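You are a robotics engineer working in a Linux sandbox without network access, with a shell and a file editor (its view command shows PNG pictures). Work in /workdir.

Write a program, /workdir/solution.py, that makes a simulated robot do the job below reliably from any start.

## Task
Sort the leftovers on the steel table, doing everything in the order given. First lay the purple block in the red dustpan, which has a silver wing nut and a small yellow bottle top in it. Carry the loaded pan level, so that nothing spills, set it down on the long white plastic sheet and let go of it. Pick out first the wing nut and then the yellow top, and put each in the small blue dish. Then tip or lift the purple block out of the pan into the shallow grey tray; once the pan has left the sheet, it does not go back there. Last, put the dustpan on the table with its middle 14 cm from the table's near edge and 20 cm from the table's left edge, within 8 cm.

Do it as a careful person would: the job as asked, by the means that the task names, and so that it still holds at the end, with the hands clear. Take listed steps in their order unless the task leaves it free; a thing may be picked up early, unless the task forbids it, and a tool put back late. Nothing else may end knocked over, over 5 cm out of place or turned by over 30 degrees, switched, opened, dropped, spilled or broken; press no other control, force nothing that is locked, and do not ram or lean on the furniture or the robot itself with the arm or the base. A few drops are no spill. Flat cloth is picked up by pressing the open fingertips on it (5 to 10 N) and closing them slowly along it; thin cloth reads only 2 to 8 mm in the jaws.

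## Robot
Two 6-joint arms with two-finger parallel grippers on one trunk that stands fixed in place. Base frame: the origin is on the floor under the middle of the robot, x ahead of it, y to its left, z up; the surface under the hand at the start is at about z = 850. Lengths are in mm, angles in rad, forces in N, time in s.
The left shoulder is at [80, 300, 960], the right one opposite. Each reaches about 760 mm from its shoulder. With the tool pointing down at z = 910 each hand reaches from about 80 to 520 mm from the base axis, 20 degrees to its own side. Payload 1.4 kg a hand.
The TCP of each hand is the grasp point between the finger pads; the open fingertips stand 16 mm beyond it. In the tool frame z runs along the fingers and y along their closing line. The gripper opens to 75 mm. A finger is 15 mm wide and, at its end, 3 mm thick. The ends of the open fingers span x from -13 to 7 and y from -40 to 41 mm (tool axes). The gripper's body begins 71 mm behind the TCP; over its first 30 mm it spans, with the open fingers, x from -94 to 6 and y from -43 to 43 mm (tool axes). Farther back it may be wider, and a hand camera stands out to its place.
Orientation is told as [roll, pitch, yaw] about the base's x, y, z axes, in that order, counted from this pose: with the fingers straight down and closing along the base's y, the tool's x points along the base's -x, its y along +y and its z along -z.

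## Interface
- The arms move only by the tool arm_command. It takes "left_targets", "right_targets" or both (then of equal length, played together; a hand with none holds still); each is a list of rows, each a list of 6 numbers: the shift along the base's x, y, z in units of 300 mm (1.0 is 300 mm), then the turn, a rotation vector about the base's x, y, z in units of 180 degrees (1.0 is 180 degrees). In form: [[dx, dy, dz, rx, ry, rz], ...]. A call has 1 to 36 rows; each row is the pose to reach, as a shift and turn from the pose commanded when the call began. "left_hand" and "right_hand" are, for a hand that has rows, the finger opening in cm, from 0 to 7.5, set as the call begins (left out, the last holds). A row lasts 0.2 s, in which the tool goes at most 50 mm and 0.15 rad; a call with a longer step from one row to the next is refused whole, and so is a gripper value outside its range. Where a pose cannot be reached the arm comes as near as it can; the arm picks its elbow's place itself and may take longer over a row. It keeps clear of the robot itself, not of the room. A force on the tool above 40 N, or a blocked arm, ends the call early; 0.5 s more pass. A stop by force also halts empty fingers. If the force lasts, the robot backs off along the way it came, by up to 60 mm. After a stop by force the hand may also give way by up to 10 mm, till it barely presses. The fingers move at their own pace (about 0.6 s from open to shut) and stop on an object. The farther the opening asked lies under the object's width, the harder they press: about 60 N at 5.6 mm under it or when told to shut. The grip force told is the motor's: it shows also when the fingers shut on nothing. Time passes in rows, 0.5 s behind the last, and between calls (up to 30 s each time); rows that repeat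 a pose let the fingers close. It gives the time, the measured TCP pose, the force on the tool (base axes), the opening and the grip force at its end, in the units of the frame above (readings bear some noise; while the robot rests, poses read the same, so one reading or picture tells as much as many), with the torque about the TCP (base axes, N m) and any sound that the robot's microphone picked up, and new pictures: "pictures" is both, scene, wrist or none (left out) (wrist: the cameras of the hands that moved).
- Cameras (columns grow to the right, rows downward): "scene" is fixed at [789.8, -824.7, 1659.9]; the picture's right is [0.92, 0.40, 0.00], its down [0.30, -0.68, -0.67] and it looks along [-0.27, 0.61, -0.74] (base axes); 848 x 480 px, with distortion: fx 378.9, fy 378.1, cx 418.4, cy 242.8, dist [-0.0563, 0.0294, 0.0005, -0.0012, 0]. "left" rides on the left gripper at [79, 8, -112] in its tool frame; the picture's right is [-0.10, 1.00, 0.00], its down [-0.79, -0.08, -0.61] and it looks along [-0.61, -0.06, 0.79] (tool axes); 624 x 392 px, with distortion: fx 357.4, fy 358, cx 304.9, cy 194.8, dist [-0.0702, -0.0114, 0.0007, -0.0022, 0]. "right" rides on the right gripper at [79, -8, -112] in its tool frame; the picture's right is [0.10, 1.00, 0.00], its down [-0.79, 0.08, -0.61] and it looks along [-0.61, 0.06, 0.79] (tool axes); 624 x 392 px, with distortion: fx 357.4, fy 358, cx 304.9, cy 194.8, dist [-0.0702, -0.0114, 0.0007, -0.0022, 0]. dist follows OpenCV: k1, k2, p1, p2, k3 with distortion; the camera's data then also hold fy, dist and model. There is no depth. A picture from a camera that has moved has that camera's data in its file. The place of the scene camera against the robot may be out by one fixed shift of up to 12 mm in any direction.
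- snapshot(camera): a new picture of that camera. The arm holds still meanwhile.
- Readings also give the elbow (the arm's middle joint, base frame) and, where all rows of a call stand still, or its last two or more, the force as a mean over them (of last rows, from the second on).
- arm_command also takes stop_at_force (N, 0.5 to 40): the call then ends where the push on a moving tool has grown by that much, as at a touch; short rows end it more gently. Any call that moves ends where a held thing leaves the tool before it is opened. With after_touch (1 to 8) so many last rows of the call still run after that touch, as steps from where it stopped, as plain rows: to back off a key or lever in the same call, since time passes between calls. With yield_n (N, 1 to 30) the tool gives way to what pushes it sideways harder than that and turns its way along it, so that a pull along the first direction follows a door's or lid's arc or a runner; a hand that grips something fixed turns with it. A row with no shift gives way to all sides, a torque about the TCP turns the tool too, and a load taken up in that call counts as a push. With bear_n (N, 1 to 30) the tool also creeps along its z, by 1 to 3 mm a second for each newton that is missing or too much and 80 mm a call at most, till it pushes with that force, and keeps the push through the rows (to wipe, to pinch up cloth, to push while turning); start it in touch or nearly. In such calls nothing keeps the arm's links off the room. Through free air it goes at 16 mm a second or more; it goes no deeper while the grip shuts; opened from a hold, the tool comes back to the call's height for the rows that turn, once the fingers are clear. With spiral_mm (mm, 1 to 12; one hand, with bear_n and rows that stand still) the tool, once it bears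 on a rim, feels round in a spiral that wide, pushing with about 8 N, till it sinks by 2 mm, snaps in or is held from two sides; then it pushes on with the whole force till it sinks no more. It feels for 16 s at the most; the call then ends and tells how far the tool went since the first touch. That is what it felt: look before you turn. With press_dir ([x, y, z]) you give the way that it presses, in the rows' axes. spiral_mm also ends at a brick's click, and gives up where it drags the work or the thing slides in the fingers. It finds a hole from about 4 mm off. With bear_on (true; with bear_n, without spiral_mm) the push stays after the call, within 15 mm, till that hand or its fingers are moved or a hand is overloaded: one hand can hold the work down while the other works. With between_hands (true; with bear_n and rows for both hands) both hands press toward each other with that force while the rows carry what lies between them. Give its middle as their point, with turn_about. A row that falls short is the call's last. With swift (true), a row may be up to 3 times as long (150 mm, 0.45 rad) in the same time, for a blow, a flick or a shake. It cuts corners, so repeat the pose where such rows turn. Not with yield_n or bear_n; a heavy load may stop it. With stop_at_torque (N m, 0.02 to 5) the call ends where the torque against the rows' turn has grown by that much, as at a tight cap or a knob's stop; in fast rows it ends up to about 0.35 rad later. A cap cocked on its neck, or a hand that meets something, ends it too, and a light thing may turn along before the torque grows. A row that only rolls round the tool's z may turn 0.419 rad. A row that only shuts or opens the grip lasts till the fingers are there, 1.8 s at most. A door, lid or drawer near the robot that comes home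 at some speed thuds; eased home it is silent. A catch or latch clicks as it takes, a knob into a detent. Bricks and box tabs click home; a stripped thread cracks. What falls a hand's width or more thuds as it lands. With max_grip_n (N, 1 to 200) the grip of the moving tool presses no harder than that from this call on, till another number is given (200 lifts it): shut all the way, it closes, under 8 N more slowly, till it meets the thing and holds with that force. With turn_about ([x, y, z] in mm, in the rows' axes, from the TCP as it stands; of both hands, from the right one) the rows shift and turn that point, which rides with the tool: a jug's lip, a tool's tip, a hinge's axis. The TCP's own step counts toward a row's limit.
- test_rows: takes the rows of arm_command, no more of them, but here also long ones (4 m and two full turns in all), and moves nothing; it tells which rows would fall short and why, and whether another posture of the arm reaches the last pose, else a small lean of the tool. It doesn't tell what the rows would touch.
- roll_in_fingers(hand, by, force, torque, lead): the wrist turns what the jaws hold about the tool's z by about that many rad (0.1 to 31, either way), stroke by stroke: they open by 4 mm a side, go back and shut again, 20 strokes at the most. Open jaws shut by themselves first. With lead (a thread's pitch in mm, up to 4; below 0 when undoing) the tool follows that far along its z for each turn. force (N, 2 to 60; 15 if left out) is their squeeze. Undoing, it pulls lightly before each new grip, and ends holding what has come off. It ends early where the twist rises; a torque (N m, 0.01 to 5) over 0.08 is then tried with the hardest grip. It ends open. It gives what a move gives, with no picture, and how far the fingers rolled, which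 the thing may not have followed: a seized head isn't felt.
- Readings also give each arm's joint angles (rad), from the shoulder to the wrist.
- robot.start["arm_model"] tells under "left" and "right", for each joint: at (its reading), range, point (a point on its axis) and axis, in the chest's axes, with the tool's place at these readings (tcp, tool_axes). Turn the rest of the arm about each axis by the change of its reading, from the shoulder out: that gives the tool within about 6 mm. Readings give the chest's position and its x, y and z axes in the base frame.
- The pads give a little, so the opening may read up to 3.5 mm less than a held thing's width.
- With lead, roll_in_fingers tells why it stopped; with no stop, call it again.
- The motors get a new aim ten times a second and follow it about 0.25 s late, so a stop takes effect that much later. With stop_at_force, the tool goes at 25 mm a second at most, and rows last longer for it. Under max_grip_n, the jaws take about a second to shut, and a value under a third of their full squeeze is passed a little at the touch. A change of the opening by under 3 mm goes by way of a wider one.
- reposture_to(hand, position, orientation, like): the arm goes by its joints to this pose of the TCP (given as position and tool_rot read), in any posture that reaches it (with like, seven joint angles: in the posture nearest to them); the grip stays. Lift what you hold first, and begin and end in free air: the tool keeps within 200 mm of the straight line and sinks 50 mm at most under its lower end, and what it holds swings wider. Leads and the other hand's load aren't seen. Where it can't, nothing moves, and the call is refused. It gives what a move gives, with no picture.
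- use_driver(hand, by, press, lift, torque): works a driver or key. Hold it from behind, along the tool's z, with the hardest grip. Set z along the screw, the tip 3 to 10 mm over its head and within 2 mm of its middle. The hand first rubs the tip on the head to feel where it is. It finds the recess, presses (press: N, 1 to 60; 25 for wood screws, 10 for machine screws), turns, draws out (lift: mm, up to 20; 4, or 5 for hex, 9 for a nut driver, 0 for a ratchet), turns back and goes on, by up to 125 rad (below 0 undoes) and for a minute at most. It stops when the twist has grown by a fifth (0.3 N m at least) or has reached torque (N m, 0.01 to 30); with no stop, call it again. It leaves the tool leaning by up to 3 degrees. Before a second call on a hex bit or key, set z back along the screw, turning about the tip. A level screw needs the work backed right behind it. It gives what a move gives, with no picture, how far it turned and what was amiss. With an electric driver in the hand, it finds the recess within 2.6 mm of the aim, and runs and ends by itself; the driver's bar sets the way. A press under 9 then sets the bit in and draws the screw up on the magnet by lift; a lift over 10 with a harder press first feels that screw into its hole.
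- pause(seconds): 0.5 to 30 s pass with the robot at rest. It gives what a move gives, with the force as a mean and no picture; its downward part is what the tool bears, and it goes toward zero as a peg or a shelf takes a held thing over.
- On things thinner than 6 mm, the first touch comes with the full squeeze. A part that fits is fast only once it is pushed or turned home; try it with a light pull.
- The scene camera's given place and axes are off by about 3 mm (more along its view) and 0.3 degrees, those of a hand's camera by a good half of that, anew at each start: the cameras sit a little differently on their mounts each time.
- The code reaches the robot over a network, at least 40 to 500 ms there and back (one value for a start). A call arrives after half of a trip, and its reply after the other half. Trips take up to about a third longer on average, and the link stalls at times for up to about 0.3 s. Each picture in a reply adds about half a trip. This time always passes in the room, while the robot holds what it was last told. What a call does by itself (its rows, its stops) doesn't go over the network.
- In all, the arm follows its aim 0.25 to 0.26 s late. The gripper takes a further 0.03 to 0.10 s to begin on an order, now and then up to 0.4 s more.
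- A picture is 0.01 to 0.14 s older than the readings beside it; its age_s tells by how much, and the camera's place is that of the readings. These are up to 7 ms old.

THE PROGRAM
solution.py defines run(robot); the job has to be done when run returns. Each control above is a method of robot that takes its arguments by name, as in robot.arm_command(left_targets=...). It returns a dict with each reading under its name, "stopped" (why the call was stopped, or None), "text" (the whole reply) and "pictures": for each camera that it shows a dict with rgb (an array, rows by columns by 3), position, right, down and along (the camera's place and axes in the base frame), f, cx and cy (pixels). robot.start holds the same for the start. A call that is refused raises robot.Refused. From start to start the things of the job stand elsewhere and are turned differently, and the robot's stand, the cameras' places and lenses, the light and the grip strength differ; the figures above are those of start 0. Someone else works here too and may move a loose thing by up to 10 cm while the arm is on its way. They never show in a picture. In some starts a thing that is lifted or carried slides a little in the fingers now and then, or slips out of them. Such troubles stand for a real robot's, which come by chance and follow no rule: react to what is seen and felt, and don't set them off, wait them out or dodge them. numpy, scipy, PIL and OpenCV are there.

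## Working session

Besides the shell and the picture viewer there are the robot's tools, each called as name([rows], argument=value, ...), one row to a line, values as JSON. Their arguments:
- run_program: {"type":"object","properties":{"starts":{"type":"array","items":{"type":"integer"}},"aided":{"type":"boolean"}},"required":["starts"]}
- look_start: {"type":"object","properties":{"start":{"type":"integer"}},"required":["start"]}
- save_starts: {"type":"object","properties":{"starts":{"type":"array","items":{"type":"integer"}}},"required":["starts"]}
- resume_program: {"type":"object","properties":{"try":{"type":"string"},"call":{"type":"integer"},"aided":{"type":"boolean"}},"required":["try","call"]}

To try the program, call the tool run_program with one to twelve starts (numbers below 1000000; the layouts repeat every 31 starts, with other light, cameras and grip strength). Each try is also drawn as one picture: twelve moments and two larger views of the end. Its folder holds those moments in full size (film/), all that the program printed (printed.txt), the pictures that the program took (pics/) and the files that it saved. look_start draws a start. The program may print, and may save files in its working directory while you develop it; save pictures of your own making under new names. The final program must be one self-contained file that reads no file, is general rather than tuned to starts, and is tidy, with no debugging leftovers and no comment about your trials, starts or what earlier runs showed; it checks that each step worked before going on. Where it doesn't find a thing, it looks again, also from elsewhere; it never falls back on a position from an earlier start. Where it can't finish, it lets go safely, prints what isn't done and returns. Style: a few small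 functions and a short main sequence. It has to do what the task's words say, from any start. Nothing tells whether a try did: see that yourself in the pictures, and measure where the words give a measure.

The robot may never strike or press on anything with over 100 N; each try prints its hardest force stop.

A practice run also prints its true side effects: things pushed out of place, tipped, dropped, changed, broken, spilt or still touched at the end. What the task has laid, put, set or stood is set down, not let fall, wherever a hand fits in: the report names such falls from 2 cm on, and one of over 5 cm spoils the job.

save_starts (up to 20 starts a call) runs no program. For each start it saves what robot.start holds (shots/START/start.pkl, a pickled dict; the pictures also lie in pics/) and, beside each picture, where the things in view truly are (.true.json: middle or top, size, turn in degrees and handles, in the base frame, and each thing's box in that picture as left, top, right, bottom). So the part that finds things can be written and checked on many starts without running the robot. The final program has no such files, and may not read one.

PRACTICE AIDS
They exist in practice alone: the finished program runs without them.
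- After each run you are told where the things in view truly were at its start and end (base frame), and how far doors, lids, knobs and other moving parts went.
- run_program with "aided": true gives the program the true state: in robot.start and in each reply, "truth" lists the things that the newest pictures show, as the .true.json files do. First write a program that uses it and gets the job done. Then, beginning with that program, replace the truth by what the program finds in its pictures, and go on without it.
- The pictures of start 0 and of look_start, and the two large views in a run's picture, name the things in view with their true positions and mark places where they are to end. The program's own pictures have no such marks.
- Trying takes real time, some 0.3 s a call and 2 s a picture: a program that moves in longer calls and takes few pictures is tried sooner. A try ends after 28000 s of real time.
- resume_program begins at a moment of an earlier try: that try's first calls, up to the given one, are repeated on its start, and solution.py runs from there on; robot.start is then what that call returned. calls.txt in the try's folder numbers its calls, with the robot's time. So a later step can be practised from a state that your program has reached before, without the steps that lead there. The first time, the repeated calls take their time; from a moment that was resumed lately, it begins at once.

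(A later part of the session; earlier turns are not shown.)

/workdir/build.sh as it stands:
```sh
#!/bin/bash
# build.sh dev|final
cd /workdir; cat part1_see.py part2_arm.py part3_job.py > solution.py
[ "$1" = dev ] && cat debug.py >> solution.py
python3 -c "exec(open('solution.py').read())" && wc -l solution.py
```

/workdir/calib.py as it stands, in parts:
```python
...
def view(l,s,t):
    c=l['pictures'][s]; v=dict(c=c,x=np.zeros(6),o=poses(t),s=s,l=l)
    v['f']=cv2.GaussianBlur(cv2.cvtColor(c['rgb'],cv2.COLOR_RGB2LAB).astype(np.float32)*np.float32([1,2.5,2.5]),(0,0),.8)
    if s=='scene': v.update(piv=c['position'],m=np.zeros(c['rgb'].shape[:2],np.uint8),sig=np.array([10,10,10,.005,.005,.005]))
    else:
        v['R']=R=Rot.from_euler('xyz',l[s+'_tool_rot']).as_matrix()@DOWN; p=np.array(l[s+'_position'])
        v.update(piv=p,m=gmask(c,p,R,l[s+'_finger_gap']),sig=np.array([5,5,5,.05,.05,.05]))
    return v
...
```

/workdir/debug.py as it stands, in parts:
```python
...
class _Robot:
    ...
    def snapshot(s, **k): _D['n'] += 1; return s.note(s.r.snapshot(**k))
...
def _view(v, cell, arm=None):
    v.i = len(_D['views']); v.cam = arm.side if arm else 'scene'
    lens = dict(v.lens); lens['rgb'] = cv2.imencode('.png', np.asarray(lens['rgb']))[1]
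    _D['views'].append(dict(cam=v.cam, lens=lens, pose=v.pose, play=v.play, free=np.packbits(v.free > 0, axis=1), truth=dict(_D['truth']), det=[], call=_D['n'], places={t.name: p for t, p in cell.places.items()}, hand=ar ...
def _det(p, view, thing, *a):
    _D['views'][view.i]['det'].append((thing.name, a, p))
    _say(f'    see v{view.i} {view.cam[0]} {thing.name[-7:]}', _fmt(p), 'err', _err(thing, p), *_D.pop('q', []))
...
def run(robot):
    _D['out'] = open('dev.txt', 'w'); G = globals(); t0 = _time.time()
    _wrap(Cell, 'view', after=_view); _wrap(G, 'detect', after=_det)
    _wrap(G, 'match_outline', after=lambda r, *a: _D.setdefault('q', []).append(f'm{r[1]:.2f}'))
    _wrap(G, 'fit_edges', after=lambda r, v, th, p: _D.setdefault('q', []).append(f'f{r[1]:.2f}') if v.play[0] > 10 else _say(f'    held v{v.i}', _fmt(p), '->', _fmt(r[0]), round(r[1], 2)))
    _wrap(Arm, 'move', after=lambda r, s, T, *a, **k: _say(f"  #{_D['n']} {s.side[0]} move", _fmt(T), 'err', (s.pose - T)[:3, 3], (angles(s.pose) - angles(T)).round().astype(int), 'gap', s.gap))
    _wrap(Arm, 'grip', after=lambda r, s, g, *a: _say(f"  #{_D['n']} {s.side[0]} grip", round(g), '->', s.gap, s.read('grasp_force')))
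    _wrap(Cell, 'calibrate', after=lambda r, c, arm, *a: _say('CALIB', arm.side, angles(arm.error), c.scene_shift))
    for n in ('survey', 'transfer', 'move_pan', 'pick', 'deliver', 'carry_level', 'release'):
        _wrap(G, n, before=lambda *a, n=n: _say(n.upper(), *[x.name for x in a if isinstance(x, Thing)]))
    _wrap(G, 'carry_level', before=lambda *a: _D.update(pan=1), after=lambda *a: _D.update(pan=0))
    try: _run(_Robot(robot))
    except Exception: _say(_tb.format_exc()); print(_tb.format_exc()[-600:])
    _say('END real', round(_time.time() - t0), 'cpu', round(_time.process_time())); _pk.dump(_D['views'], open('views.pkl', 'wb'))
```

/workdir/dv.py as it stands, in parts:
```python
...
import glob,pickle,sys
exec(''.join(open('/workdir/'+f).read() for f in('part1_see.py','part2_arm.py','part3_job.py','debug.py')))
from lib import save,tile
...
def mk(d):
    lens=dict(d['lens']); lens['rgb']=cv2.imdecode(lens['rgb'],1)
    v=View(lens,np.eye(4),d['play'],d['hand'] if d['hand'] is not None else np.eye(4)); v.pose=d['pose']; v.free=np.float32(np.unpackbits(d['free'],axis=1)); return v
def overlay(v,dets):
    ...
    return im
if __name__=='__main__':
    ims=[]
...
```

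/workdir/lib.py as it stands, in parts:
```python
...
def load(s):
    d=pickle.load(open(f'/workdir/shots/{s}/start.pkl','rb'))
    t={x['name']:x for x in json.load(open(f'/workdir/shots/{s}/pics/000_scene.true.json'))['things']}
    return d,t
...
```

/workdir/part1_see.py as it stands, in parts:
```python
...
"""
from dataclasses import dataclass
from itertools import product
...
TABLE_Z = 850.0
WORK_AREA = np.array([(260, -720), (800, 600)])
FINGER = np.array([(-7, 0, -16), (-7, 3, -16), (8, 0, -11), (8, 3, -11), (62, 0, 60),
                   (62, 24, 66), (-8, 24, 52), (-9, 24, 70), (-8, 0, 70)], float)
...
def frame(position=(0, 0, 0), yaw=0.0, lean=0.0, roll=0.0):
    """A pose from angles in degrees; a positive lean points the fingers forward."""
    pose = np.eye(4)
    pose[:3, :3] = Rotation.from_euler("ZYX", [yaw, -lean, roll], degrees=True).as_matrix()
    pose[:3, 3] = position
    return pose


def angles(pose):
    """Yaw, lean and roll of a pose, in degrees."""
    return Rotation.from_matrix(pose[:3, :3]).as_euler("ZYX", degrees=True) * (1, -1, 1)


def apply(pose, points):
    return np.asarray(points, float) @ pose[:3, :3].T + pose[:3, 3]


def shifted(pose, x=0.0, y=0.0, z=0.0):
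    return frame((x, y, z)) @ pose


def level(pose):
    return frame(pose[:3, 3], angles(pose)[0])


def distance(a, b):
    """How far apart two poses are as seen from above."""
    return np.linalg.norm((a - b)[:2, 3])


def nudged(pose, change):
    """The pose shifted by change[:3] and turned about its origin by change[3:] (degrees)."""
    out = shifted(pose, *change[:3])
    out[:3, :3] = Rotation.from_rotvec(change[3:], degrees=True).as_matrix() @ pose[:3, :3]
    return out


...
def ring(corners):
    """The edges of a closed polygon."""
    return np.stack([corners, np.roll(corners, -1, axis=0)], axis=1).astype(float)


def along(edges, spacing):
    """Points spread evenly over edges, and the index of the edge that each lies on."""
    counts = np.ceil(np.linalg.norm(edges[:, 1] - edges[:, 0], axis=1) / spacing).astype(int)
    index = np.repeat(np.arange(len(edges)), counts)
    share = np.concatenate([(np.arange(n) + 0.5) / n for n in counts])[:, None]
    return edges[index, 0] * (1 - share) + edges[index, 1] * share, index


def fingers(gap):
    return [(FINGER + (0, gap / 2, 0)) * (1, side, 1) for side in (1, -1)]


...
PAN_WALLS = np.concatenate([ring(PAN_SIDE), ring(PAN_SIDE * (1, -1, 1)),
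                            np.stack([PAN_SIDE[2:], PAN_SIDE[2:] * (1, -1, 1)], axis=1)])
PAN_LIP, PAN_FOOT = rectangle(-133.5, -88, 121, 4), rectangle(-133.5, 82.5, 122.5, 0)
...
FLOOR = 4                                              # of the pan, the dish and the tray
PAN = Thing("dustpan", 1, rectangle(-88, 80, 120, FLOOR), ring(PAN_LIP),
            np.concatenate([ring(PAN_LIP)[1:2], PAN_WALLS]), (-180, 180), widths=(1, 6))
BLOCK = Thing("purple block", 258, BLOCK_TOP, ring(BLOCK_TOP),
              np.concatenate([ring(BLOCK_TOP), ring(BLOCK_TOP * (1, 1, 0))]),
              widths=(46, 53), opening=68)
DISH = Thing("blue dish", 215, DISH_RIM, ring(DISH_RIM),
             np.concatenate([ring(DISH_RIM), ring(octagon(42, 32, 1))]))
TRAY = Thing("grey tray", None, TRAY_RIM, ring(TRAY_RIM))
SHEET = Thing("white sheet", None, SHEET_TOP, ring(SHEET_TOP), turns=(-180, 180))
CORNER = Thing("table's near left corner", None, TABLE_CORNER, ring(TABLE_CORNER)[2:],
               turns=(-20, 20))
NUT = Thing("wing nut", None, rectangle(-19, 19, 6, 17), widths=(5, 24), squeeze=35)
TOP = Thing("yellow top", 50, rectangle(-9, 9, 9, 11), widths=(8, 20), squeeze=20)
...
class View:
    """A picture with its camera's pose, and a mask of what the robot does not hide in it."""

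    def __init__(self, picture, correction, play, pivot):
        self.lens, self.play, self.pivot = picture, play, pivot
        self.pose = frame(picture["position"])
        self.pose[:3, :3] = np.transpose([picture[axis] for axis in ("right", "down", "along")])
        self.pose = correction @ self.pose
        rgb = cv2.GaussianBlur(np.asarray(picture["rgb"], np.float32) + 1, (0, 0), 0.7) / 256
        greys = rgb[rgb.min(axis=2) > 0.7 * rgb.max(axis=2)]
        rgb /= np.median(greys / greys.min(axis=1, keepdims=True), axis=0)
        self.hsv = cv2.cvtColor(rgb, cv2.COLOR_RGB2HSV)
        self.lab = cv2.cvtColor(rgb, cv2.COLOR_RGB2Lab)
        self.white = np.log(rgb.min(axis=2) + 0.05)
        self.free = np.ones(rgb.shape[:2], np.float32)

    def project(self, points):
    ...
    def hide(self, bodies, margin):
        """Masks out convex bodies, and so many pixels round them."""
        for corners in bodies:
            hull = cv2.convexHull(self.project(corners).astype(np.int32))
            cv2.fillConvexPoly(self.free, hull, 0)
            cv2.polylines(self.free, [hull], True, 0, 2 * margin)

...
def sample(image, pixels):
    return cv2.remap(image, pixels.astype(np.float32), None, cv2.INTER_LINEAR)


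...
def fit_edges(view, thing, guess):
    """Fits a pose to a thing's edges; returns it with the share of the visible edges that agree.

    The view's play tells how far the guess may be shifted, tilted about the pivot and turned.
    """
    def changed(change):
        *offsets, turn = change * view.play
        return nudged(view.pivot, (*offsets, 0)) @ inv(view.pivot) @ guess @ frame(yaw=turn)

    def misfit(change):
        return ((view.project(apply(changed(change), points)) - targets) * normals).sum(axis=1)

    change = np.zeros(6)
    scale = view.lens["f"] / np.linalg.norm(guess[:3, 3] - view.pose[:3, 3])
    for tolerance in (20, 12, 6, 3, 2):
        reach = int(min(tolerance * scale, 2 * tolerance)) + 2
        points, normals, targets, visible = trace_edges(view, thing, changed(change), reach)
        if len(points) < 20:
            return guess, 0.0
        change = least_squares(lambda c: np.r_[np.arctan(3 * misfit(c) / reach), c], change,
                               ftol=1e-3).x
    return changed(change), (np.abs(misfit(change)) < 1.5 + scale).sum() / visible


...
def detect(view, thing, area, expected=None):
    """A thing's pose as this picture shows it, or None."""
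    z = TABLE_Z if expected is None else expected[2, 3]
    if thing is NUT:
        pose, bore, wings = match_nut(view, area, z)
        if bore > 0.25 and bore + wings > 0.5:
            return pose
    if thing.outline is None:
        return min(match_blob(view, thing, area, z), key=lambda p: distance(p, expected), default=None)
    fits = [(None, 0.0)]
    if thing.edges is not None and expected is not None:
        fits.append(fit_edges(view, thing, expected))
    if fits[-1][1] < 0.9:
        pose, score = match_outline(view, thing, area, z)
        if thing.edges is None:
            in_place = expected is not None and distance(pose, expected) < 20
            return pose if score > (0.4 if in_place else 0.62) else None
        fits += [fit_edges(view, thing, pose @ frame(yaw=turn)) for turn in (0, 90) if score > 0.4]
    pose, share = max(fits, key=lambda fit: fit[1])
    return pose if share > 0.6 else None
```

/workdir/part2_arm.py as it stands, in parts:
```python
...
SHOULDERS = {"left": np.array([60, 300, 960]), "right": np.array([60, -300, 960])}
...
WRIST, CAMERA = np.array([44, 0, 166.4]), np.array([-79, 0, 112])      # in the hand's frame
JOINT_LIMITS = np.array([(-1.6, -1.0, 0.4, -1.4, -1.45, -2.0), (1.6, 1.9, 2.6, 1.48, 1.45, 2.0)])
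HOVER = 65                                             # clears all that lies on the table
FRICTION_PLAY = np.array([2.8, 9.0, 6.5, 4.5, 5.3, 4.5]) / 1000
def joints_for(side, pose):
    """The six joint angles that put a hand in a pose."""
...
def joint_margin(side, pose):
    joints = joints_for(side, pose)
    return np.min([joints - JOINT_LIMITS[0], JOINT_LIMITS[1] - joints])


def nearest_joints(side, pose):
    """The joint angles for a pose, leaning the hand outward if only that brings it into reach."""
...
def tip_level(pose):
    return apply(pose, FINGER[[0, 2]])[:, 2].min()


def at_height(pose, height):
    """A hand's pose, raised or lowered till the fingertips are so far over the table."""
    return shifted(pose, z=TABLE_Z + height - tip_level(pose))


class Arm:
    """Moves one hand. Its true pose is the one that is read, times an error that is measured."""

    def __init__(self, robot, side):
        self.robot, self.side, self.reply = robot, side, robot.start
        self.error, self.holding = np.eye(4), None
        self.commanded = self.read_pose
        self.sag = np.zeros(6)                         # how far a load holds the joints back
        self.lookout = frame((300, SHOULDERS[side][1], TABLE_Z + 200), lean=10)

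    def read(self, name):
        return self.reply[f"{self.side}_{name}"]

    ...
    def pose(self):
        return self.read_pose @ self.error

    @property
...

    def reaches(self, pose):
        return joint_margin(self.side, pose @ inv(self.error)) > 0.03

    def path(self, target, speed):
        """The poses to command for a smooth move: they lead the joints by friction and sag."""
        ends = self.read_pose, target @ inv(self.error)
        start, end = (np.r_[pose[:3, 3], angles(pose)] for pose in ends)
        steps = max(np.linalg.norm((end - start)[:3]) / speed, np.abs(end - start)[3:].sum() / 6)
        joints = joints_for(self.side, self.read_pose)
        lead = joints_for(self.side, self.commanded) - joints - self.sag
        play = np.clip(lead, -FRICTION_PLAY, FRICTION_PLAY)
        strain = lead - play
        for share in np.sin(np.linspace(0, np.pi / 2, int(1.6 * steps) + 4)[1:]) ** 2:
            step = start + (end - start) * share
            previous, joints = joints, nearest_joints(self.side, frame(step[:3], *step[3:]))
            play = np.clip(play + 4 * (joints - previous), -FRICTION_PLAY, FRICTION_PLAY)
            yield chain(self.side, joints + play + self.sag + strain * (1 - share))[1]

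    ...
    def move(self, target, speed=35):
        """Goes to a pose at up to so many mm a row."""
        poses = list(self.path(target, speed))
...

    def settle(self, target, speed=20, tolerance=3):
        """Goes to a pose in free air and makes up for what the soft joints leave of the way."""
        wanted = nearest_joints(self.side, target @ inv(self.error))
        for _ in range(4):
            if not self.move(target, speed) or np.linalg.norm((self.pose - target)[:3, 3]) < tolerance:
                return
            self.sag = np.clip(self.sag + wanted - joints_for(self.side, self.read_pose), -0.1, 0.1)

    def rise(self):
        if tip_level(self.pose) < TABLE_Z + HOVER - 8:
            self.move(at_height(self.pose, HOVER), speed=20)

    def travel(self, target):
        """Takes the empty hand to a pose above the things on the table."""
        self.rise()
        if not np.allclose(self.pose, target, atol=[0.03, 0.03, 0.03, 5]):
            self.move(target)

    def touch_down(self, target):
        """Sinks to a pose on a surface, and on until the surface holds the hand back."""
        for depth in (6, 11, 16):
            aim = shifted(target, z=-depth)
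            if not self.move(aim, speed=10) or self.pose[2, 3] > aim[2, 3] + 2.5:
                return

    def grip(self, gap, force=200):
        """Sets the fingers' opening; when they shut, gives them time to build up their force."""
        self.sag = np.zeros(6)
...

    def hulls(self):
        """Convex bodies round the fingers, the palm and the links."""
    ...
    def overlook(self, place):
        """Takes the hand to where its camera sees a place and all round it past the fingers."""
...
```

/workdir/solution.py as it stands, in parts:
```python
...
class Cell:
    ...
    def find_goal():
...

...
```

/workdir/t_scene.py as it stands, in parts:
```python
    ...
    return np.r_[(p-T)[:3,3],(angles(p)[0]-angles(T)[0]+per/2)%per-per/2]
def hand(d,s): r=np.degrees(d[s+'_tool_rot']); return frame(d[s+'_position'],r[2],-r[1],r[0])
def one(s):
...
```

```bash
cd /workdir && mkdir -p bak && cp part*.py debug.py bak/ && python3 - <<'E'
import re
s=open('part2_arm.py').read()
s=s.replace('HOVER = 65 ','HOVER = 70 ')
s=s.replace('''    """Moves one hand. Its true pose is the one that is read, times an error that is measured."""''','''    """Moves one hand, whose true pose differs from the one read by a measured turn and height."""''')
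s=s.replace('''        self.error, self.holding = np.eye(4), None
''','''        self.turn_error, self.height_error = np.eye(4), 0.0
        self.holding, self.held = None, None           # the thing in the hand, and its pose there
''')
s=s.replace('''        return self.read_pose @ self.error
''','''        return shifted(self.read_pose @ self.turn_error, z=self.height_error)
''')
s=s.replace('''    def reaches(self, pose):
        return joint_margin(self.side, pose @ inv(self.error)) > 0.03
''','''    def as_read(self, pose):
        return shifted(pose, z=-self.height_error) @ inv(self.turn_error)

    def reaches(self, pose):
        return joint_margin(self.side, self.as_read(pose)) > 0.03
''')
s=s.replace('target @ inv(self.error)','self.as_read(target)')
a=s.index('    def settle('); b=s.index('    def rise(')
s=s[:a]+'''    def settle(self, target, speed=20, tolerance=3):
        """Goes to a pose in free air and makes up for what the soft joints leave of the way."""
        wanted = nearest_joints(self.side, self.as_read(target))
        for _ in range(4):
            stopped = not self.move(target, speed)
            if stopped or np.linalg.norm((self.pose - target)[:3, 3] * (1, 1, 0.7)) < tolerance:
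                return
            missing = wanted - joints_for(self.side, self.read_pose)
            self.sag = np.clip(self.sag + 0.7 * missing, -0.1, 0.1)

'''+s[b:]
s=s.replace('''        if not np.allclose(self.pose, target, atol=[0.03, 0.03, 0.03, 5]):''','''        if not alike(self.pose, target, 3):''')
s=s.replace('''        for depth in (6, 11, 16):
            aim = shifted(target, z=-depth)
            if not self.move(aim, speed=10) or self.pose[2, 3] > aim[2, 3] + 2.5:
                return
''','''        for depth in (7, 12, 17):
            aim = shifted(target, z=-depth)
            if not self.move(aim, speed=10) or self.pose[2, 3] > aim[2, 3] + 3:
                break
        self.height_error += np.clip(tip_level(target) - tip_level(self.pose), -8, 15)
''')
open('part2_arm.py','w').write(s)

s=open('part1_see.py').read()
s=s.replace('''def nudged(''','''def alike(a, b, limit):
    """Whether two poses differ by less than about so many millimetres and degrees."""
    return np.allclose(a, b, atol=[*np.radians([limit] * 3), limit])


def nudged(''')
s=s.replace('''    def __init__(self, picture, correction, play, pivot):
        self.lens, self.play, self.pivot = picture, play, pivot
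''','''    def __init__(self, picture, correction, play, arm=None):
        self.lens, self.play, self.arm = picture, play, arm
        self.pivot = arm.pose if arm else frame()
''')
s=s.replace('''            in_place = expected is not None and distance(pose, expected) < 20
            return pose if score > (0.4 if in_place else 0.62) else None
''','''            moved = np.inf if expected is None else distance(pose, expected)
            return pose if score > np.interp(moved, (15, 30, 130), (0.33, 0.52, 0.62)) else None
''')
open('part1_see.py','w').write(s)
E
cat > part3_job.py <<'E'


# ---------------------------------------------------------------- finding things

LOOSE, SUPPORTS = (BLOCK, NUT, TOP), (PAN, DISH, TRAY, SHEET)


class Unfinished(Exception):
    """The job cannot go on, for the reason given."""


class Slipped(Exception):
    """The held thing has left the fingers."""


class Cell:
    """The robot at its table, and the latest known pose of each thing."""

    def __init__(self, robot):
        self.robot = robot
        self.left, self.right = self.arms = Arm(robot, "left"), Arm(robot, "right")
        self.scene_shift, self.places = np.zeros(3), {}

    def support(self, thing):
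        """What a thing lies in or on; None is the table."""
        first = SUPPORTS.index(thing) + 1 if thing in SUPPORTS else 0
        for below in SUPPORTS[first:]:
            if thing in self.places and below in self.places:
                x, y, _ = apply(inv(self.places[below]), self.places[thing][:3, 3])
                if cv2.pointPolygonTest(np.float32(below.face[:, :2]), (x, y), True) > 5:
                    return below
        return None

    def note(self, thing, pose):
        """Records that a thing lies level at or under this pose, along with what it contains."""
        contents = {other: inv(self.places[thing]) @ self.places[other]
                    for other in LOOSE if self.support(other) is thing}
        place = level(pose)
        if thing.turns[1] == 90 and place[:2, 0] @ self.places.get(thing, place)[:2, 0] < 0:
            place = place @ frame(yaw=180)
        self.places[thing] = place
        below = self.support(thing)
        place[2, 3] = self.places[below][2, 3] + FLOOR if below else TABLE_Z
        self.places.update({other: place @ inside for other, inside in contents.items()})

    def obstacles(self, *spared):
        """Points along the upper edges of the known things."""
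        return np.vstack([apply(pose, along(PAN_WALLS if thing is PAN else ring(thing.face), 5)[0])
                          for thing, pose in self.places.items()
                          if thing not in (SHEET, CORNER, *spared)])

    def view(self, arm=None, play=(20, 20, 4, 1, 1, 10)):
        """A new picture from a hand's camera, or without a hand from the scene camera."""
        camera = arm.side if arm else "scene"
        picture = self.robot.snapshot(camera=camera)["pictures"][camera]
        if arm:
            view = View(picture, arm.pose @ inv(arm.read_pose), play, arm)
            view.hide(arm.hulls()[:3], 9)
        else:
            view = View(picture, frame(self.scene_shift), (20, 20, 0, 0, 0, 10))
            view.hide(self.left.hulls() + self.right.hulls(), 2)
        return view

    def views(self, arm):
        """Pictures from more and more places; a hand with a load only draws back, and stays low."""
        yield self.view()
        if arm and arm.holding:
            arm.move(shifted(arm.pose, x=(self.places[CORNER] - arm.pose)[0, 3] + 70), speed=25)
            yield self.view(arm)
            yield self.view()
        for x, y in ((0, 0), (0, -130), (0, 130), (150, -130), (150, 130)):
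            for other in self.arms:
                if not other.holding:
                    other.travel(shifted(other.lookout, x, y, -x / 3))
                    yield self.view(other)
            yield self.view()

    def sight(self, view, thing):
        """Notes a thing if this picture shows it; its size tells how high the hand truly is."""
        expected = self.places.get(thing)
        area = WORK_AREA if expected is None else expected[:2, 3] + [[-130], [130]]
        pose = detect(view, thing, area, expected)
        if pose is None:
            return False
        self.note(thing, pose)
        if view.arm and thing.edges is not None:
            rise = np.clip((self.places[thing] - pose)[2, 3], -15, 15)
            view.arm.height_error += rise
            view.pose[2, 3] += rise
        return True

    def locate(self, arm, *things, also=()):
        """Finds things anew; tells whether the hand saw them all from where it was."""
        if arm:
            view = self.view(arm)
            wanted = [thing for thing in (*SUPPORTS, CORNER, *LOOSE) if thing in (*things, *also)]
            things = [thing for thing in wanted if not self.sight(view, thing) and thing in things]
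            if not things:
                return True
        for view in self.views(arm):
            things = [thing for thing in things if not self.sight(view, thing)]
            if not things:
                return False
        raise Unfinished(f"the {things[0].name} can't be found")

    def calibrate(self, arm, pan):
        """Measures how a hand is turned against its readings, by the level pan's known heading."""
        arm.overlook(pan)
        view = self.view(arm, play=(30, 30, 5, 4, 4, 10))
        seen = detect(view, PAN, pan[:2, 3] + [[-130], [130]], pan)
        if seen is not None and np.trace((pan @ inv(seen))[:3, :3]) > 1 + 2 * np.cos(0.2):
            arm.turn_error[:3, :3] = (inv(arm.read_pose) @ pan @ inv(seen) @ arm.read_pose)[:3, :3]


# ---------------------------------------------------------------- planning

FINGER_SIDES = ConvexHull(FINGER).equations
PINCH = np.array([2, 0, -8])                           # where the fingertips hold a low thing
PAN_GRIP = np.array([-27, 121, 9])                     # on the left wall, abreast of the weight
CARRY_HEIGHT, PAN_HEIGHT = 41, 22


def clearance(hand, gap, obstacles):
    """How far the fingers and the hand's camera keep from some points."""
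    points = apply(inv(hand), obstacles)
    camera = np.linalg.norm(points - CAMERA, axis=1).min() - 42
    points[:, 1] = np.abs(points[:, 1]) - gap / 2
    return min(camera, (points @ FINGER_SIDES[:, :3].T + FINGER_SIDES[:, 3]).max(axis=1).min())


def cheapest(arm, options, gap, obstacles, name):
    """Of (cost, hand pose) pairs, the reachable pose that is best once crowding is counted."""
    best, least = None, np.inf
    for cost, hand in sorted(options, key=lambda option: option[0]):
        if cost < least and arm.reaches(hand):
            cost += np.interp(clearance(hand, gap, obstacles), (-30, 0, 4, 12), (30, 3, 0.8, 0))
            cost += sum(not arm.reaches(shifted(hand, z=z)) for z in (15, 30, 45)) / 2
            if cost < least:
                best, least = hand, cost
    if best is None:
        raise Unfinished(f"the {name} is out of the {arm.side} arm's reach")
    return best


def pinching(point, yaw, lean, roll):
    """The hand's pose with its fingertips on a point."""
    return at_height(frame(point, yaw, lean, roll) @ frame(-PINCH), point[2] - TABLE_Z)


def plan_grasp(cell, arm, thing, container):
    """The hand's pose for gripping a thing, leaning enough to reach the container with it."""
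    place, beyond = cell.places[thing], cell.places[container][:3, 3] + (0, 0, CARRY_HEIGHT)
    points = {PAN: [PAN_GRIP], BLOCK: np.outer((0, -12, 12, -24, 24), (1, 0, 0))}
    skews = {PAN: [0], BLOCK: range(-21, 22, 7), NUT: range(-40, 41, 10), TOP: range(0, 180, 10)}
    slants = product(range(30, 46, 5), [0]) if thing is PAN else product(range(10, 51, 5), (0, -7, 7))
    heading, present = angles(place)[0], angles(arm.pose)[0]
    options = []
    for lean, roll in slants:
        base = abs(lean - 20) / 15 + abs(roll) / 4
        base += 2 * (not arm.reaches(pinching(beyond, 0, lean, roll)))
        for point, flip, skew in product(points.get(thing, [(0, 0, 0)]), (0, 180), skews[thing]):
            yaw = (heading + flip + skew + 180) % 360 - 180
            cost = (abs(yaw) / 200 + abs(yaw - present) / 100 + abs(point[0]) / 15
                    + abs(skew) / {BLOCK: 6, NUT: 30}.get(thing, np.inf))
            options.append((base + cost, pinching(apply(place, point), yaw, lean, roll)))
    return cheapest(arm, options, thing.opening, cell.obstacles(thing), thing.name)


def plan_release(cell, arm, container):
    """The hand's pose that lays the held thing on a free spot in a container."""
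    thing = arm.holding
    spots = {PAN: product((-30, -40, 0, 20), (2, *range(-80, 81, 20))),
             DISH: product((-12, 12), [0]),            # between the small parts that lie in it
             TRAY: product((0, -20, -40, 20, 40), (0, -30, -60, 30, 60))}[container]
    spots = np.array(list(spots))
    height = FLOOR + 10 * (container is DISH)
    obstacles, present = cell.obstacles(thing), angles(arm.pose)[0]
    options = []
    for spot, turn in product(spots, range(0, 360, 15)):
        goal = cell.places[container] @ frame((*spot, height), turn)
        hand = goal @ inv(arm.held)
        room = (np.abs(apply(inv(goal), obstacles)) - thing.face[2])[:, :2].max(axis=1).min()
        cost = (np.interp(room, (-25, 0, 5, 22), (40, 10, 4, 0))
                + np.linalg.norm(spot - spots[0]) / 50 + distance(hand, arm.pose) / 200
                + abs(angles(hand)[0]) / 90 + abs(angles(hand)[0] - present) / 120
                + 3 * (thing is NUT) * np.cos(np.radians(turn)) ** 2)   # leaves the other spot free
        options += [(cost + lean / 3, hand @ frame(lean=lean)) for lean in (0, 15)]
    return cheapest(arm, options, arm.gap + 10, obstacles, container.name)


def route(pan, start, goal):
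    """Hand poses that carry a thing low, crossing the pan's walls where they are lowest."""
    ends = apply(inv(pan), [start[:3, 3], goal[:3, 3]])[:, 1]
    way = np.sign(ends[1] - ends[0])
    poses = [start]
    for wall in (-122 * way, 122 * way):
        if min(ends) < wall < max(ends):
            for pose, y in ((start, wall - 68 * way), (goal, wall + 68 * way)):
                poses.append(frame(apply(pan, (-105, y, 0)), *angles(pose)))
    return [at_height(pose, CARRY_HEIGHT) for pose in (*poses, goal)]


def spot_on_sheet(cell):
    """The pan's pose near the sheet's middle, clear of other things and near the right arm."""
    cell.locate(cell.right, SHEET, TRAY, DISH)
    others = cKDTree(cell.obstacles(PAN, *LOOSE)[:, :2])
    foot = along(ring(PAN_FOOT), 5)[0]

    def cost(pose):
        room = others.query(apply(pose, foot)[:, :2])[0].min()
        stretch = distance(pose, frame(SHOULDERS["right"])) - 540
        return distance(pose, cell.places[SHEET]) + 4 * max(0, 25 - room) + 1.5 * max(0, stretch)

    middle = frame(cell.places[SHEET][:3, 3] + (0, 0, FLOOR))
    return min((shifted(middle, *way) for way in product(range(-40, 11, 5), range(-30, 41, 5))),
               key=cost)


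# ---------------------------------------------------------------- handling

def check_hold(cell, arm):
    """Notes where the held thing would land, and raises Slipped if it has."""
    cell.note(arm.holding, arm.pose @ arm.held)
    if arm.gap < arm.holding.widths[0]:
        raise Slipped


def go_above(cell, arm, target):
    if not arm.holding:
        arm.travel(at_height(target, HOVER))
        return
    for pose in route(cell.places[PAN], arm.pose, target):
        if not alike(arm.pose, pose, 6):
            arm.settle(pose, speed=25, tolerance=5)
            check_hold(cell, arm)


def approach(cell, arm, thing, plan):
    """Goes above a planned pose, until a look at the thing from there leaves the plan as it is."""
    target = plan()
    for _ in range(4):
        go_above(cell, arm, target)
        near = [other for other in LOOSE
                if other is not arm.holding and distance(cell.places[other], target) < 130]
        seen = cell.locate(arm, thing, also=near)
        previous, target = target, plan()
        if (seen or thing is TRAY) and alike(previous, target, 16):
            break
    if distance(arm.pose, target) > 20:
        go_above(cell, arm, target)
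    return target


def straddle(cell, arm, thing, grasp):
    """Lowers the open fingers round a thing; tells whether it then lies between them."""
    for _ in range(3):
        aimed_at = cell.places[thing]
        arm.settle(shifted(grasp, z=35 if thing is PAN else 24))
        if thing is PAN:
            arm.move(grasp, speed=10)
            cell.sight(cell.view(arm), thing)
        else:
            arm.touch_down(grasp)
            cell.sight(cell.view(arm, play=(20, 20, 0.2, 1, 1, 10)), thing)
        grasp = shifted(grasp, *(cell.places[thing] - aimed_at)[:2, 3])
        ahead, aside, _ = np.abs(apply(inv(level(arm.pose)), grasp[:3, 3]))
        if ahead < {BLOCK: 15, PAN: 7}.get(thing, 3) and aside < 6:
            return True
        if max(ahead, aside) > 15:
            break
        arm.move(shifted(arm.pose, z=20))
    return False


def pick(cell, arm, thing, container):
    """Grips a thing where it lies; tells whether the jaws then read its width."""
    arm.rise()
    arm.grip(thing.opening)
    grasp = approach(cell, arm, thing, lambda: plan_grasp(cell, arm, thing, container))
    if not straddle(cell, arm, thing, grasp):
        return False
    arm.grip(0, thing.squeeze)
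    if not thing.widths[0] < arm.gap < thing.widths[1]:
        arm.grip(thing.opening)
        return False
    x, _, z = apply(inv(level(arm.pose)), cell.places[thing][:3, 3])
    arm.holding = thing
    arm.held = inv(arm.pose) @ level(arm.pose) @ frame((x, -PAN_GRIP[1] * (thing is PAN), z))
    return True


def release(arm):
    """Opens the fingers a little and draws them straight up."""
    arm.grip(arm.gap + (20 if arm.holding is PAN else 10))
    arm.holding = None
    arm.rise()


def deliver(cell, arm, container):
    """Carries the held thing to a container and lowers it in."""
    goal = approach(cell, arm, container, lambda: plan_release(cell, arm, container))
    if container is DISH:
        arm.settle(at_height(goal, 29), tolerance=2)
        arm.move(goal, speed=8)
    else:
        arm.settle(at_height(goal, 32), tolerance=5)
        arm.touch_down(goal)
    check_hold(cell, arm)


def transfer(cell, arm, thing, container):
    """Puts a thing into a container, and begins again until it is seen to lie there."""
    for _ in range(6):
        if not pick(cell, arm, thing, container):
            continue
        with suppress(Slipped):
            deliver(cell, arm, container)
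        release(arm)
        left_at = cell.places.pop(thing)
        cell.locate(arm, container)
        cell.note(thing, left_at)
        if thing is NUT and cell.support(NUT) is DISH:  # it may be hidden among the small parts
            cell.sight(cell.view(arm), NUT)
        else:
            cell.locate(arm, thing)
        if cell.support(thing) is container:
            return
    raise Unfinished(f"the {thing.name} did not get into the {container.name}")


def carry_level(cell, arm, goal):
    """Carries the pan low in short steps, levelling it by sight after each, and lowers it."""
    here = level(arm.pose @ arm.held)
    here[2, 3] = TABLE_Z + PAN_HEIGHT
    for _ in range(12):
        arm.settle(here @ inv(arm.held), speed=15, tolerance=5)
        check_hold(cell, arm)
        pose, share = fit_edges(cell.view(arm, play=(8, 3, 8, 3, 6, 2)), PAN, arm.pose @ arm.held)
        if share > 0.5:
            arm.held = inv(arm.pose) @ pose
        if distance(here, goal) < 1:
            break
        if apply(arm.pose @ arm.held, PAN_FOOT)[:, 2].min() > TABLE_Z + 10:
            share = 1 / np.ceil(distance(here, goal) / 100)
            here = nudged(here, (*share * (goal - here)[:2, 3], 0, 0, 0, -share * angles(here)[0]))
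    here[2, 3] = goal[2, 3]
    arm.move(here @ inv(arm.held), speed=8)
    arm.sag = np.zeros(6)
    arm.move(shifted(here, z=-2) @ inv(arm.held), speed=8)
    check_hold(cell, arm)


def move_pan(cell, find_goal):
    """Stands the pan at its goal, and begins again until it is seen to be there."""
    arm = cell.left
    for _ in range(5):
        if not pick(cell, arm, PAN, PAN):
            continue
        goal = find_goal()
        with suppress(Slipped):
            carry_level(cell, arm, goal)
        release(arm)
        arm.overlook(cell.places[PAN])
        cell.locate(arm, PAN)
        on_sheet = goal[2, 3] > TABLE_Z and cell.support(PAN) is SHEET
        if on_sheet or distance(cell.places[PAN], goal) < 30:
            arm.travel(arm.lookout)
            return
    raise Unfinished("the dustpan did not get to its place")


# ---------------------------------------------------------------- the job

def survey(cell):
    for arm in cell.arms:
        arm.travel(arm.lookout)
        arm.grip(2)
    cell.locate(None, PAN)
    pan = cell.places[PAN]
    cell.calibrate(cell.right, pan)
    cell.right.travel(cell.right.lookout)
    cell.calibrate(cell.left, pan)
    for thing in (NUT, TOP):
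        cell.note(thing, pan)
    cell.locate(cell.left, PAN, NUT, TOP)
    cell.scene_shift[:2] = np.clip((cell.places[PAN] - pan)[:2, 3], -20, 20)
    cell.left.travel(cell.left.lookout)
    cell.locate(cell.left, CORNER, BLOCK)
    cell.locate(cell.right, SHEET, TRAY, DISH)


def pan_to_sheet(cell):
    move_pan(cell, lambda: spot_on_sheet(cell))
    cell.right.overlook(cell.places[PAN])
    cell.locate(cell.right, PAN, also=LOOSE)


def pan_to_corner(cell):
    cell.right.travel(cell.right.lookout)
    move_pan(cell, lambda: frame(apply(cell.places[CORNER], (140, -200, 0))))


def withdraw(cell):
    """Sets down whatever is still held, and takes both hands clear."""
    for arm in cell.arms:
        with suppress(cell.robot.Refused):
            if arm.holding:
                arm.touch_down(shifted(arm.pose, z=TABLE_Z + 10 - (arm.pose @ arm.held)[2, 3]))
                release(arm)
            arm.travel(arm.lookout)


def run(robot):
    cell = Cell(robot)
    steps = [("find the things", lambda: survey(cell)),
             ("lay the block in the pan", lambda: transfer(cell, cell.left, BLOCK, PAN)),
             ("set the pan on the sheet", lambda: pan_to_sheet(cell)),
             ("put the wing nut in the dish", lambda: transfer(cell, cell.right, NUT, DISH)),
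             ("put the yellow top in the dish", lambda: transfer(cell, cell.right, TOP, DISH)),
             ("lift the block into the tray", lambda: transfer(cell, cell.right, BLOCK, TRAY)),
             ("put the pan in its place", lambda: pan_to_corner(cell))]
    try:
        while steps:
            steps[0][1]()
            steps.pop(0)
    except (Unfinished, robot.Refused) as reason:
        print(f"Stopped: {reason}. Not done: {'; '.join(name for name, _ in steps)}.")
        withdraw(cell)
E
sed -i 's/^from dataclasses import dataclass/from contextlib import suppress\nfrom dataclasses import dataclass/' part1_see.py
sed -i "s/angles(arm.error)/angles(arm.turn_error)/; s/'gap', s.gap))/'gap', s.gap, 'h', round(s.height_error)))/" debug.py
sed -i "s/v=View(lens,np.eye(4),d\['play'\],d\['hand'\] if d\['hand'\] is not None else np.eye(4));/v=View(lens,np.eye(4),d['play']); v.pivot=d['hand'] if d['hand'] is not None else np.eye(4);/" dv.py
sed -i "s/lens=lens, pose=v.pose,/lens=lens, pose=v.pose.copy(),/; s/\['det'\].append((thing.name, a, p))/['det'].append((thing.name, a, p)); _D['views'][view.i].setdefault('poses', []).append(view.pose.copy())/" debug.py
./build.sh dev
cat > /tmp/plan.py <<'E'
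import sys,time; sys.path.insert(0,'/workdir')
from dv import *
L=pickle.load(open('/workdir/layouts.pkl','rb'))
class R:
    start={f'{s}_{k}':v for s,y in(('left',300),('right',-300)) for k,v in dict(position=[300,y,1050],tool_rot=[0,-.17,0],finger_gap=49).items()}
def sim(c,arm,th,cont):
    g=plan_grasp(c,arm,th,cont); cl=clearance(g,th.opening,c.obstacles(th))
    old=dict(arm.reply); y,l,r=angles(g); arm.reply=dict(old,**{arm.side+'_position':g[:3,3],arm.side+'_tool_rot':np.radians([r,-l,y]),arm.side+'_finger_gap':{BLOCK:49,NUT:12,TOP:18}[th]})
    x,_,z=apply(inv(level(g)),c.places[th][:3,3]); arm.holding=th; arm.held=inv(g)@level(g)@frame((x,0,z))
    sk=(y-angles(c.places[th])[0]+90)%180-90
    h=plan_release(c,arm,cont); rel=inv(c.places[cont])@h@arm.held; cl2=clearance(h,arm.gap+10,c.obstacles(th))
    c.note(th,h@arm.held); arm.holding=None; arm.reply=old
    return f"{y:.0f},{l:.0f},{r:.0f} s{sk if th is not TOP else 0:.0f} c{cl:.0f}>({rel[0,3]:.0f},{rel[1,3]:.0f},{angles(rel)[0]%180:.0f}) y{angles(h)[0]:.0f}{'!' if abs(angles(h)[1]-l)>5 else ''} c{cl2:.0f}"
if __name__=='__main__':
  for s,P in L.items():
    c=Cell(R); out=[]
    for th in (PAN,DISH,TRAY,BLOCK): c.note(th,P[th.name])
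    pan=c.places[PAN]; c.note(SHEET,shifted(pan,-10,-250)); c.note(NUT,pan@frame((0,-60,0),90)); c.note(TOP,pan@frame((0,60,0))); c.locate=lambda *a:0
    try:
        out.append(sim(c,c.left,BLOCK,PAN)); g=spot_on_sheet(c); c.note(PAN,g); out.append(str((g-c.places[SHEET])[:2,3].astype(int)))
        out+= [sim(c,c.right,NUT,DISH),sim(c,c.right,TOP,DISH),sim(c,c.right,BLOCK,TRAY)]
    except Unfinished as e: out.append(str(e))
    print(s,' | '.join(out).replace('-0','0'))
E
time python3 /tmp/plan.py
```

```text
1011 solution.py
0 1,30,0 s0 c22>(-30,2,0) y0 c18 | [ 5 40] | 60,20,0 s-30 c17>(-12,0,90) y5 c16 | -10,30,0 s0 c9>(12,0,0) y-85 c12 | 0,20,0 s0 c69>(0,0,90) y3 c37
1 1,20,0 s0 c29>(-30,2,180) y0 c16 | [0 0] | 60,20,0 s-30 c17>(-12,0,90) y43 c16 | 0,30,0 s0 c6>(12,0,0) y-47 c9 | 0,20,0 s0 c69>(0,0,0) y0 c38
2 3,20,0 s0 c8>(-30,2,0) y0 c16 | [10 15] | 60,25,0 s-30 c16>(-12,0,90) y33 c15 | -10,35,0 s0 c9>(12,0,180) y-57 c8 | 0,20,0 s0 c69>(0,0,0) y0 c38
3 58,25,0 s0 c9>(-30,2,180) y0 c17 | [ 0 20] | 70,25,0 s-20 c19>(-12,0,90) y1 c15 | -10,35,0 s0 c9>(12,0,0) y91 c13 | 0,20,0 s0 c69>(0,0,0) y0 c38
4 82,25,0 s0 c23>(-30,2,0) y0 c17 | [-5 35] | 60,20,0 s-30 c17>(-12,0,90) y93 c16 | -10,35,0 s0 c9>(12,0,0) y3 c13 | 0,20,0 s0 c69>(0,0,0) y0 c38
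5 -8,30,0 s0 c22>(-30,2,180) y0 c18 | [-40   0] | 70,30,0 s-20 c16>(-12,0,90) y86 c15 | 10,35,0 s0 c5>(12,0,0) y-4 c13 | 0,30,0 s0 c66>(0,0,0) y0 c20
6 86,35,0 s0 c39>(-30,2,0) y0 c19 | [-20   0] | 50,25,0 s-40 c15>(-12,0,90) y-42 c15 | 0,30,0 s0 c6>(12,0,180) y48 c9 | 0,30,0 s0 c66>(0,0,165) y-15 c20
7 28,20,0 s0 c16>(-30,2,180) y0 c16 | [0 0] | 60,20,0 s-30 c17>(-12,0,90) y24 c16 | 0,30,0 s0 c6>(12,0,0) y-66 c12 | 0,20,0 s0 c69>(0,0,0) y0 c38
8 25,20,0 s0 c16>(-30,2,180) y0 c16 | [0 0] | 60,20,0 s-30 c17>(-12,0,90) y83 c16 | 0,30,0 s0 c6>(12,0,0) y-7 c12 | 0,20,0 s0 c69>(0,0,0) y0 c38
9 60,30,0 s0 c32>(-30,2,180) y0 c18 | [-40  35] | 60,30,0 s-30 c14>(-12,0,90) y-36 c15 | 10,40,0 s0 c5>(12,0,0) y54 c13 | 0,30,0 s0 c66>(0,0,0) y0 c22
10 -85,20,0 s0 c63>(-30,2,180) y0 c16 | [ 5 15] | 70,25,0 s-20 c19>(-12,0,90) y42 c15 | -10,35,0 s0 c9>(12,0,180) y-48 c8 | 0,20,0 s0 c69>(0,0,15) y6 c37
11 84,40,-7 s0 c17>(-30,2,180) y0 c21 | [-20   0] | 50,25,0 s-40 c15>(-12,0,90) y-81 c15 | 0,30,0 s0 c6>(12,0,0) y9 c9 | 0,30,0 s0 c66>(0,0,165) y-15 c20
12 2,40,0 s0 c19>(-30,2,0) y0 c19 | [-20   0] | 50,25,0 s-40 c15>(-12,0,90) y-18 c15 | 0,30,0 s0 c6>(12,0,0) y72 c9 | 0,30,0 s0 c66>(0,0,165) y-15 c20
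13 -15,20,0 s0 c9>(-30,2,0) y0 c16 | [0 0] | 60,20,0 s-30 c17>(-12,0,90) y-18 c16 | 0,30,0 s0 c6>(12,0,0) y72 c12 | 0,20,0 s0 c69>(0,0,0) y0 c38
14 -59,20,0 s0 c47>(-30,2,180) y0 c16 | [-5 30] | 60,20,0 s-30 c17>(-12,0,90) y102 c16 | -10,35,0 s0 c9>(12,0,0) y12 c8 | 0,20,0 s0 c69>(0,0,0) y0 c38
15 -37,30,0 s0 c51>(-30,2,0) y0 c18 | [-40   0] | 70,30,0 s-20 c16>(-12,0,90) y-54 c15 | 10,35,0 s0 c5>(12,0,0) y36 c13 | 0,30,0 s0 c66>(0,0,0) y0 c22
16 -6,30,0 s0 c33>(-30,2,180) y0 c18 | [-40   0] | 70,30,0 s-20 c16>(-12,0,90) y101 c15 | 10,35,0 s0 c5>(12,0,0) y11 c13 | 0,30,0 s0 c66>(0,0,0) y0 c21
17 -54,20,0 s0 c39>(-30,2,0) y0 c16 | [ 0 15] | 90,20,0 s0 c28>(-12,0,90) y7 c16 | 0,30,0 s0 c6>(12,0,0) y97 c12 | 0,20,0 s0 c69>(0,0,105) y3 c37
18 59,30,0 s0 c23>(-30,2,0) y0 c18 | [-35 -10] | 60,25,0 s-30 c16>(-12,0,90) y2 c15 | 0,30,0 s0 c6>(12,0,0) y-88 c12 | 0,30,0 s0 c66>(0,0,0) y4 c22
19 -69,35,0 s7 c48>(-30,2,0) y0 c19 | [-35   0] | 60,25,0 s-30 c16>(-12,0,90) y0 c15 | -10,35,0 s0 c9>(12,0,0) y90 c13 | 0,30,0 s0 c66>(0,0,0) y0 c22
20 -76,20,0 s0 c67>(-30,2,180) y0 c16 | [0 5] | 60,20,0 s-30 c17>(-12,0,90) y40 c16 | 0,30,0 s0 c6>(12,0,180) y-50 c9 | 0,20,0 s0 c69>(0,0,0) y0 c38
21 -3,20,0 s0 c37>(-30,2,0) y0 c16 | [ 0 10] | 60,20,0 s-30 c17>(-12,0,90) y-23 c16 | 0,30,0 s0 c6>(12,0,180) y67 c9 | 0,20,0 s0 c69>(0,0,0) y0 c38
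22 69,25,0 s0 c36>(-30,2,180) y0 c17 | [0 0] | 70,20,0 s-20 c20>(-12,0,90) y9 c16 | -10,25,0 s0 c10>(12,0,0) y-81 c9 | 0,20,0 s0 c69>(0,0,0) y0 c38
23 -1,30,0 s0 c17>(-30,2,0) y0 c18 | [-35   0] | 60,25,0 s-30 c16>(-12,0,90) y10 c15 | -10,35,0 s0 c9>(12,0,0) y-80 c8 | 0,30,0 s0 c66>(0,0,0) y0 c22
24 27,20,0 s0 c28>(-30,2,0) y0 c16 | [0 0] | 60,20,0 s-30 c17>(-12,0,90) y77 c16 | 0,30,0 s0 c6>(12,0,0) y-13 c12 | 0,20,0 s0 c69>(0,0,0) y0 c38
25 -15,35,0 s0 c49>(-30,2,180) y0 c19 | [-25  20] | 60,25,0 s-30 c16>(-12,0,90) y10 c15 | 0,30,0 s0 c6>(12,0,0) y-80 c9 | 0,30,0 s0 c66>(0,0,165) y-15 c20
26 16,30,0 s0 c3>(-30,2,0) y0 c18 | [-35   0] | 60,25,0 s-30 c16>(-12,0,90) y64 c15 | -10,35,0 s0 c9>(12,0,0) y-26 c13 | 0,30,0 s0 c66>(0,0,0) y0 c22
27 10,20,0 s0 c19>(-30,2,0) y0 c16 | [ 5 10] | 70,25,0 s-20 c19>(-12,0,90) y17 c15 | -10,35,0 s0 c9>(12,0,0) y-73 c8 | 0,20,0 s0 c69>(0,0,0) y0 c38
28 -38,20,0 s0 c29>(-30,2,180) y0 c16 | [ 5 20] | 70,25,0 s-20 c19>(-12,0,90) y25 c15 | -10,35,0 s0 c9>(12,0,0) y-65 c13 | 0,20,0 s0 c69>(0,0,0) y0 c38
29 -21,30,0 s0 c20>(-30,2,0) y0 c18 | [-40  35] | 60,25,0 s-30 c16>(-12,0,90) y0 c15 | 0,35,0 s0 c6>(12,0,0) y90 c13 | 0,25,0 s0 c67>(0,0,90) y-1 c26
30 -69,30,0 s7 c45>(-30,2,0) y0 c18 | [-35   0] | 60,25,0 s-30 c16>(-12,0,90) y42 c15 | -10,35,0 s0 c9>(12,0,180) y-48 c8 | 0,30,0 s0 c66>(0,0,0) y0 c22
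real	0m17.537s
user	0m17.662s
sys	0m0.024s
```

```bash
cd /workdir && python3 - <<'E'
s=open('part1_see.py').read()
s=s.replace('''        *offsets, turn = change * view.play
''','''        *offsets, turn = change * view.play * (1, 1, 1 if size_shows else 0.05, 1, 1, 1)
''')
s=s.replace('''    change = np.zeros(6)
    scale =''','''    in_view = sample(view.free, view.project([apply(guess, thing.face)])).mean()
    size_shows, change = thing is PAN or in_view > 0.7, np.zeros(6)
    scale =''')
open('part1_see.py','w').write(s)
s=open('part3_job.py').read()
s=s.replace('{BLOCK: 6, NUT: 30}','{BLOCK: 6, NUT: 20}')
open('part3_job.py','w').write(s)
E
./build.sh dev; cp /tmp/plan.py plan_check.py
```

```text
1012 solution.py
```

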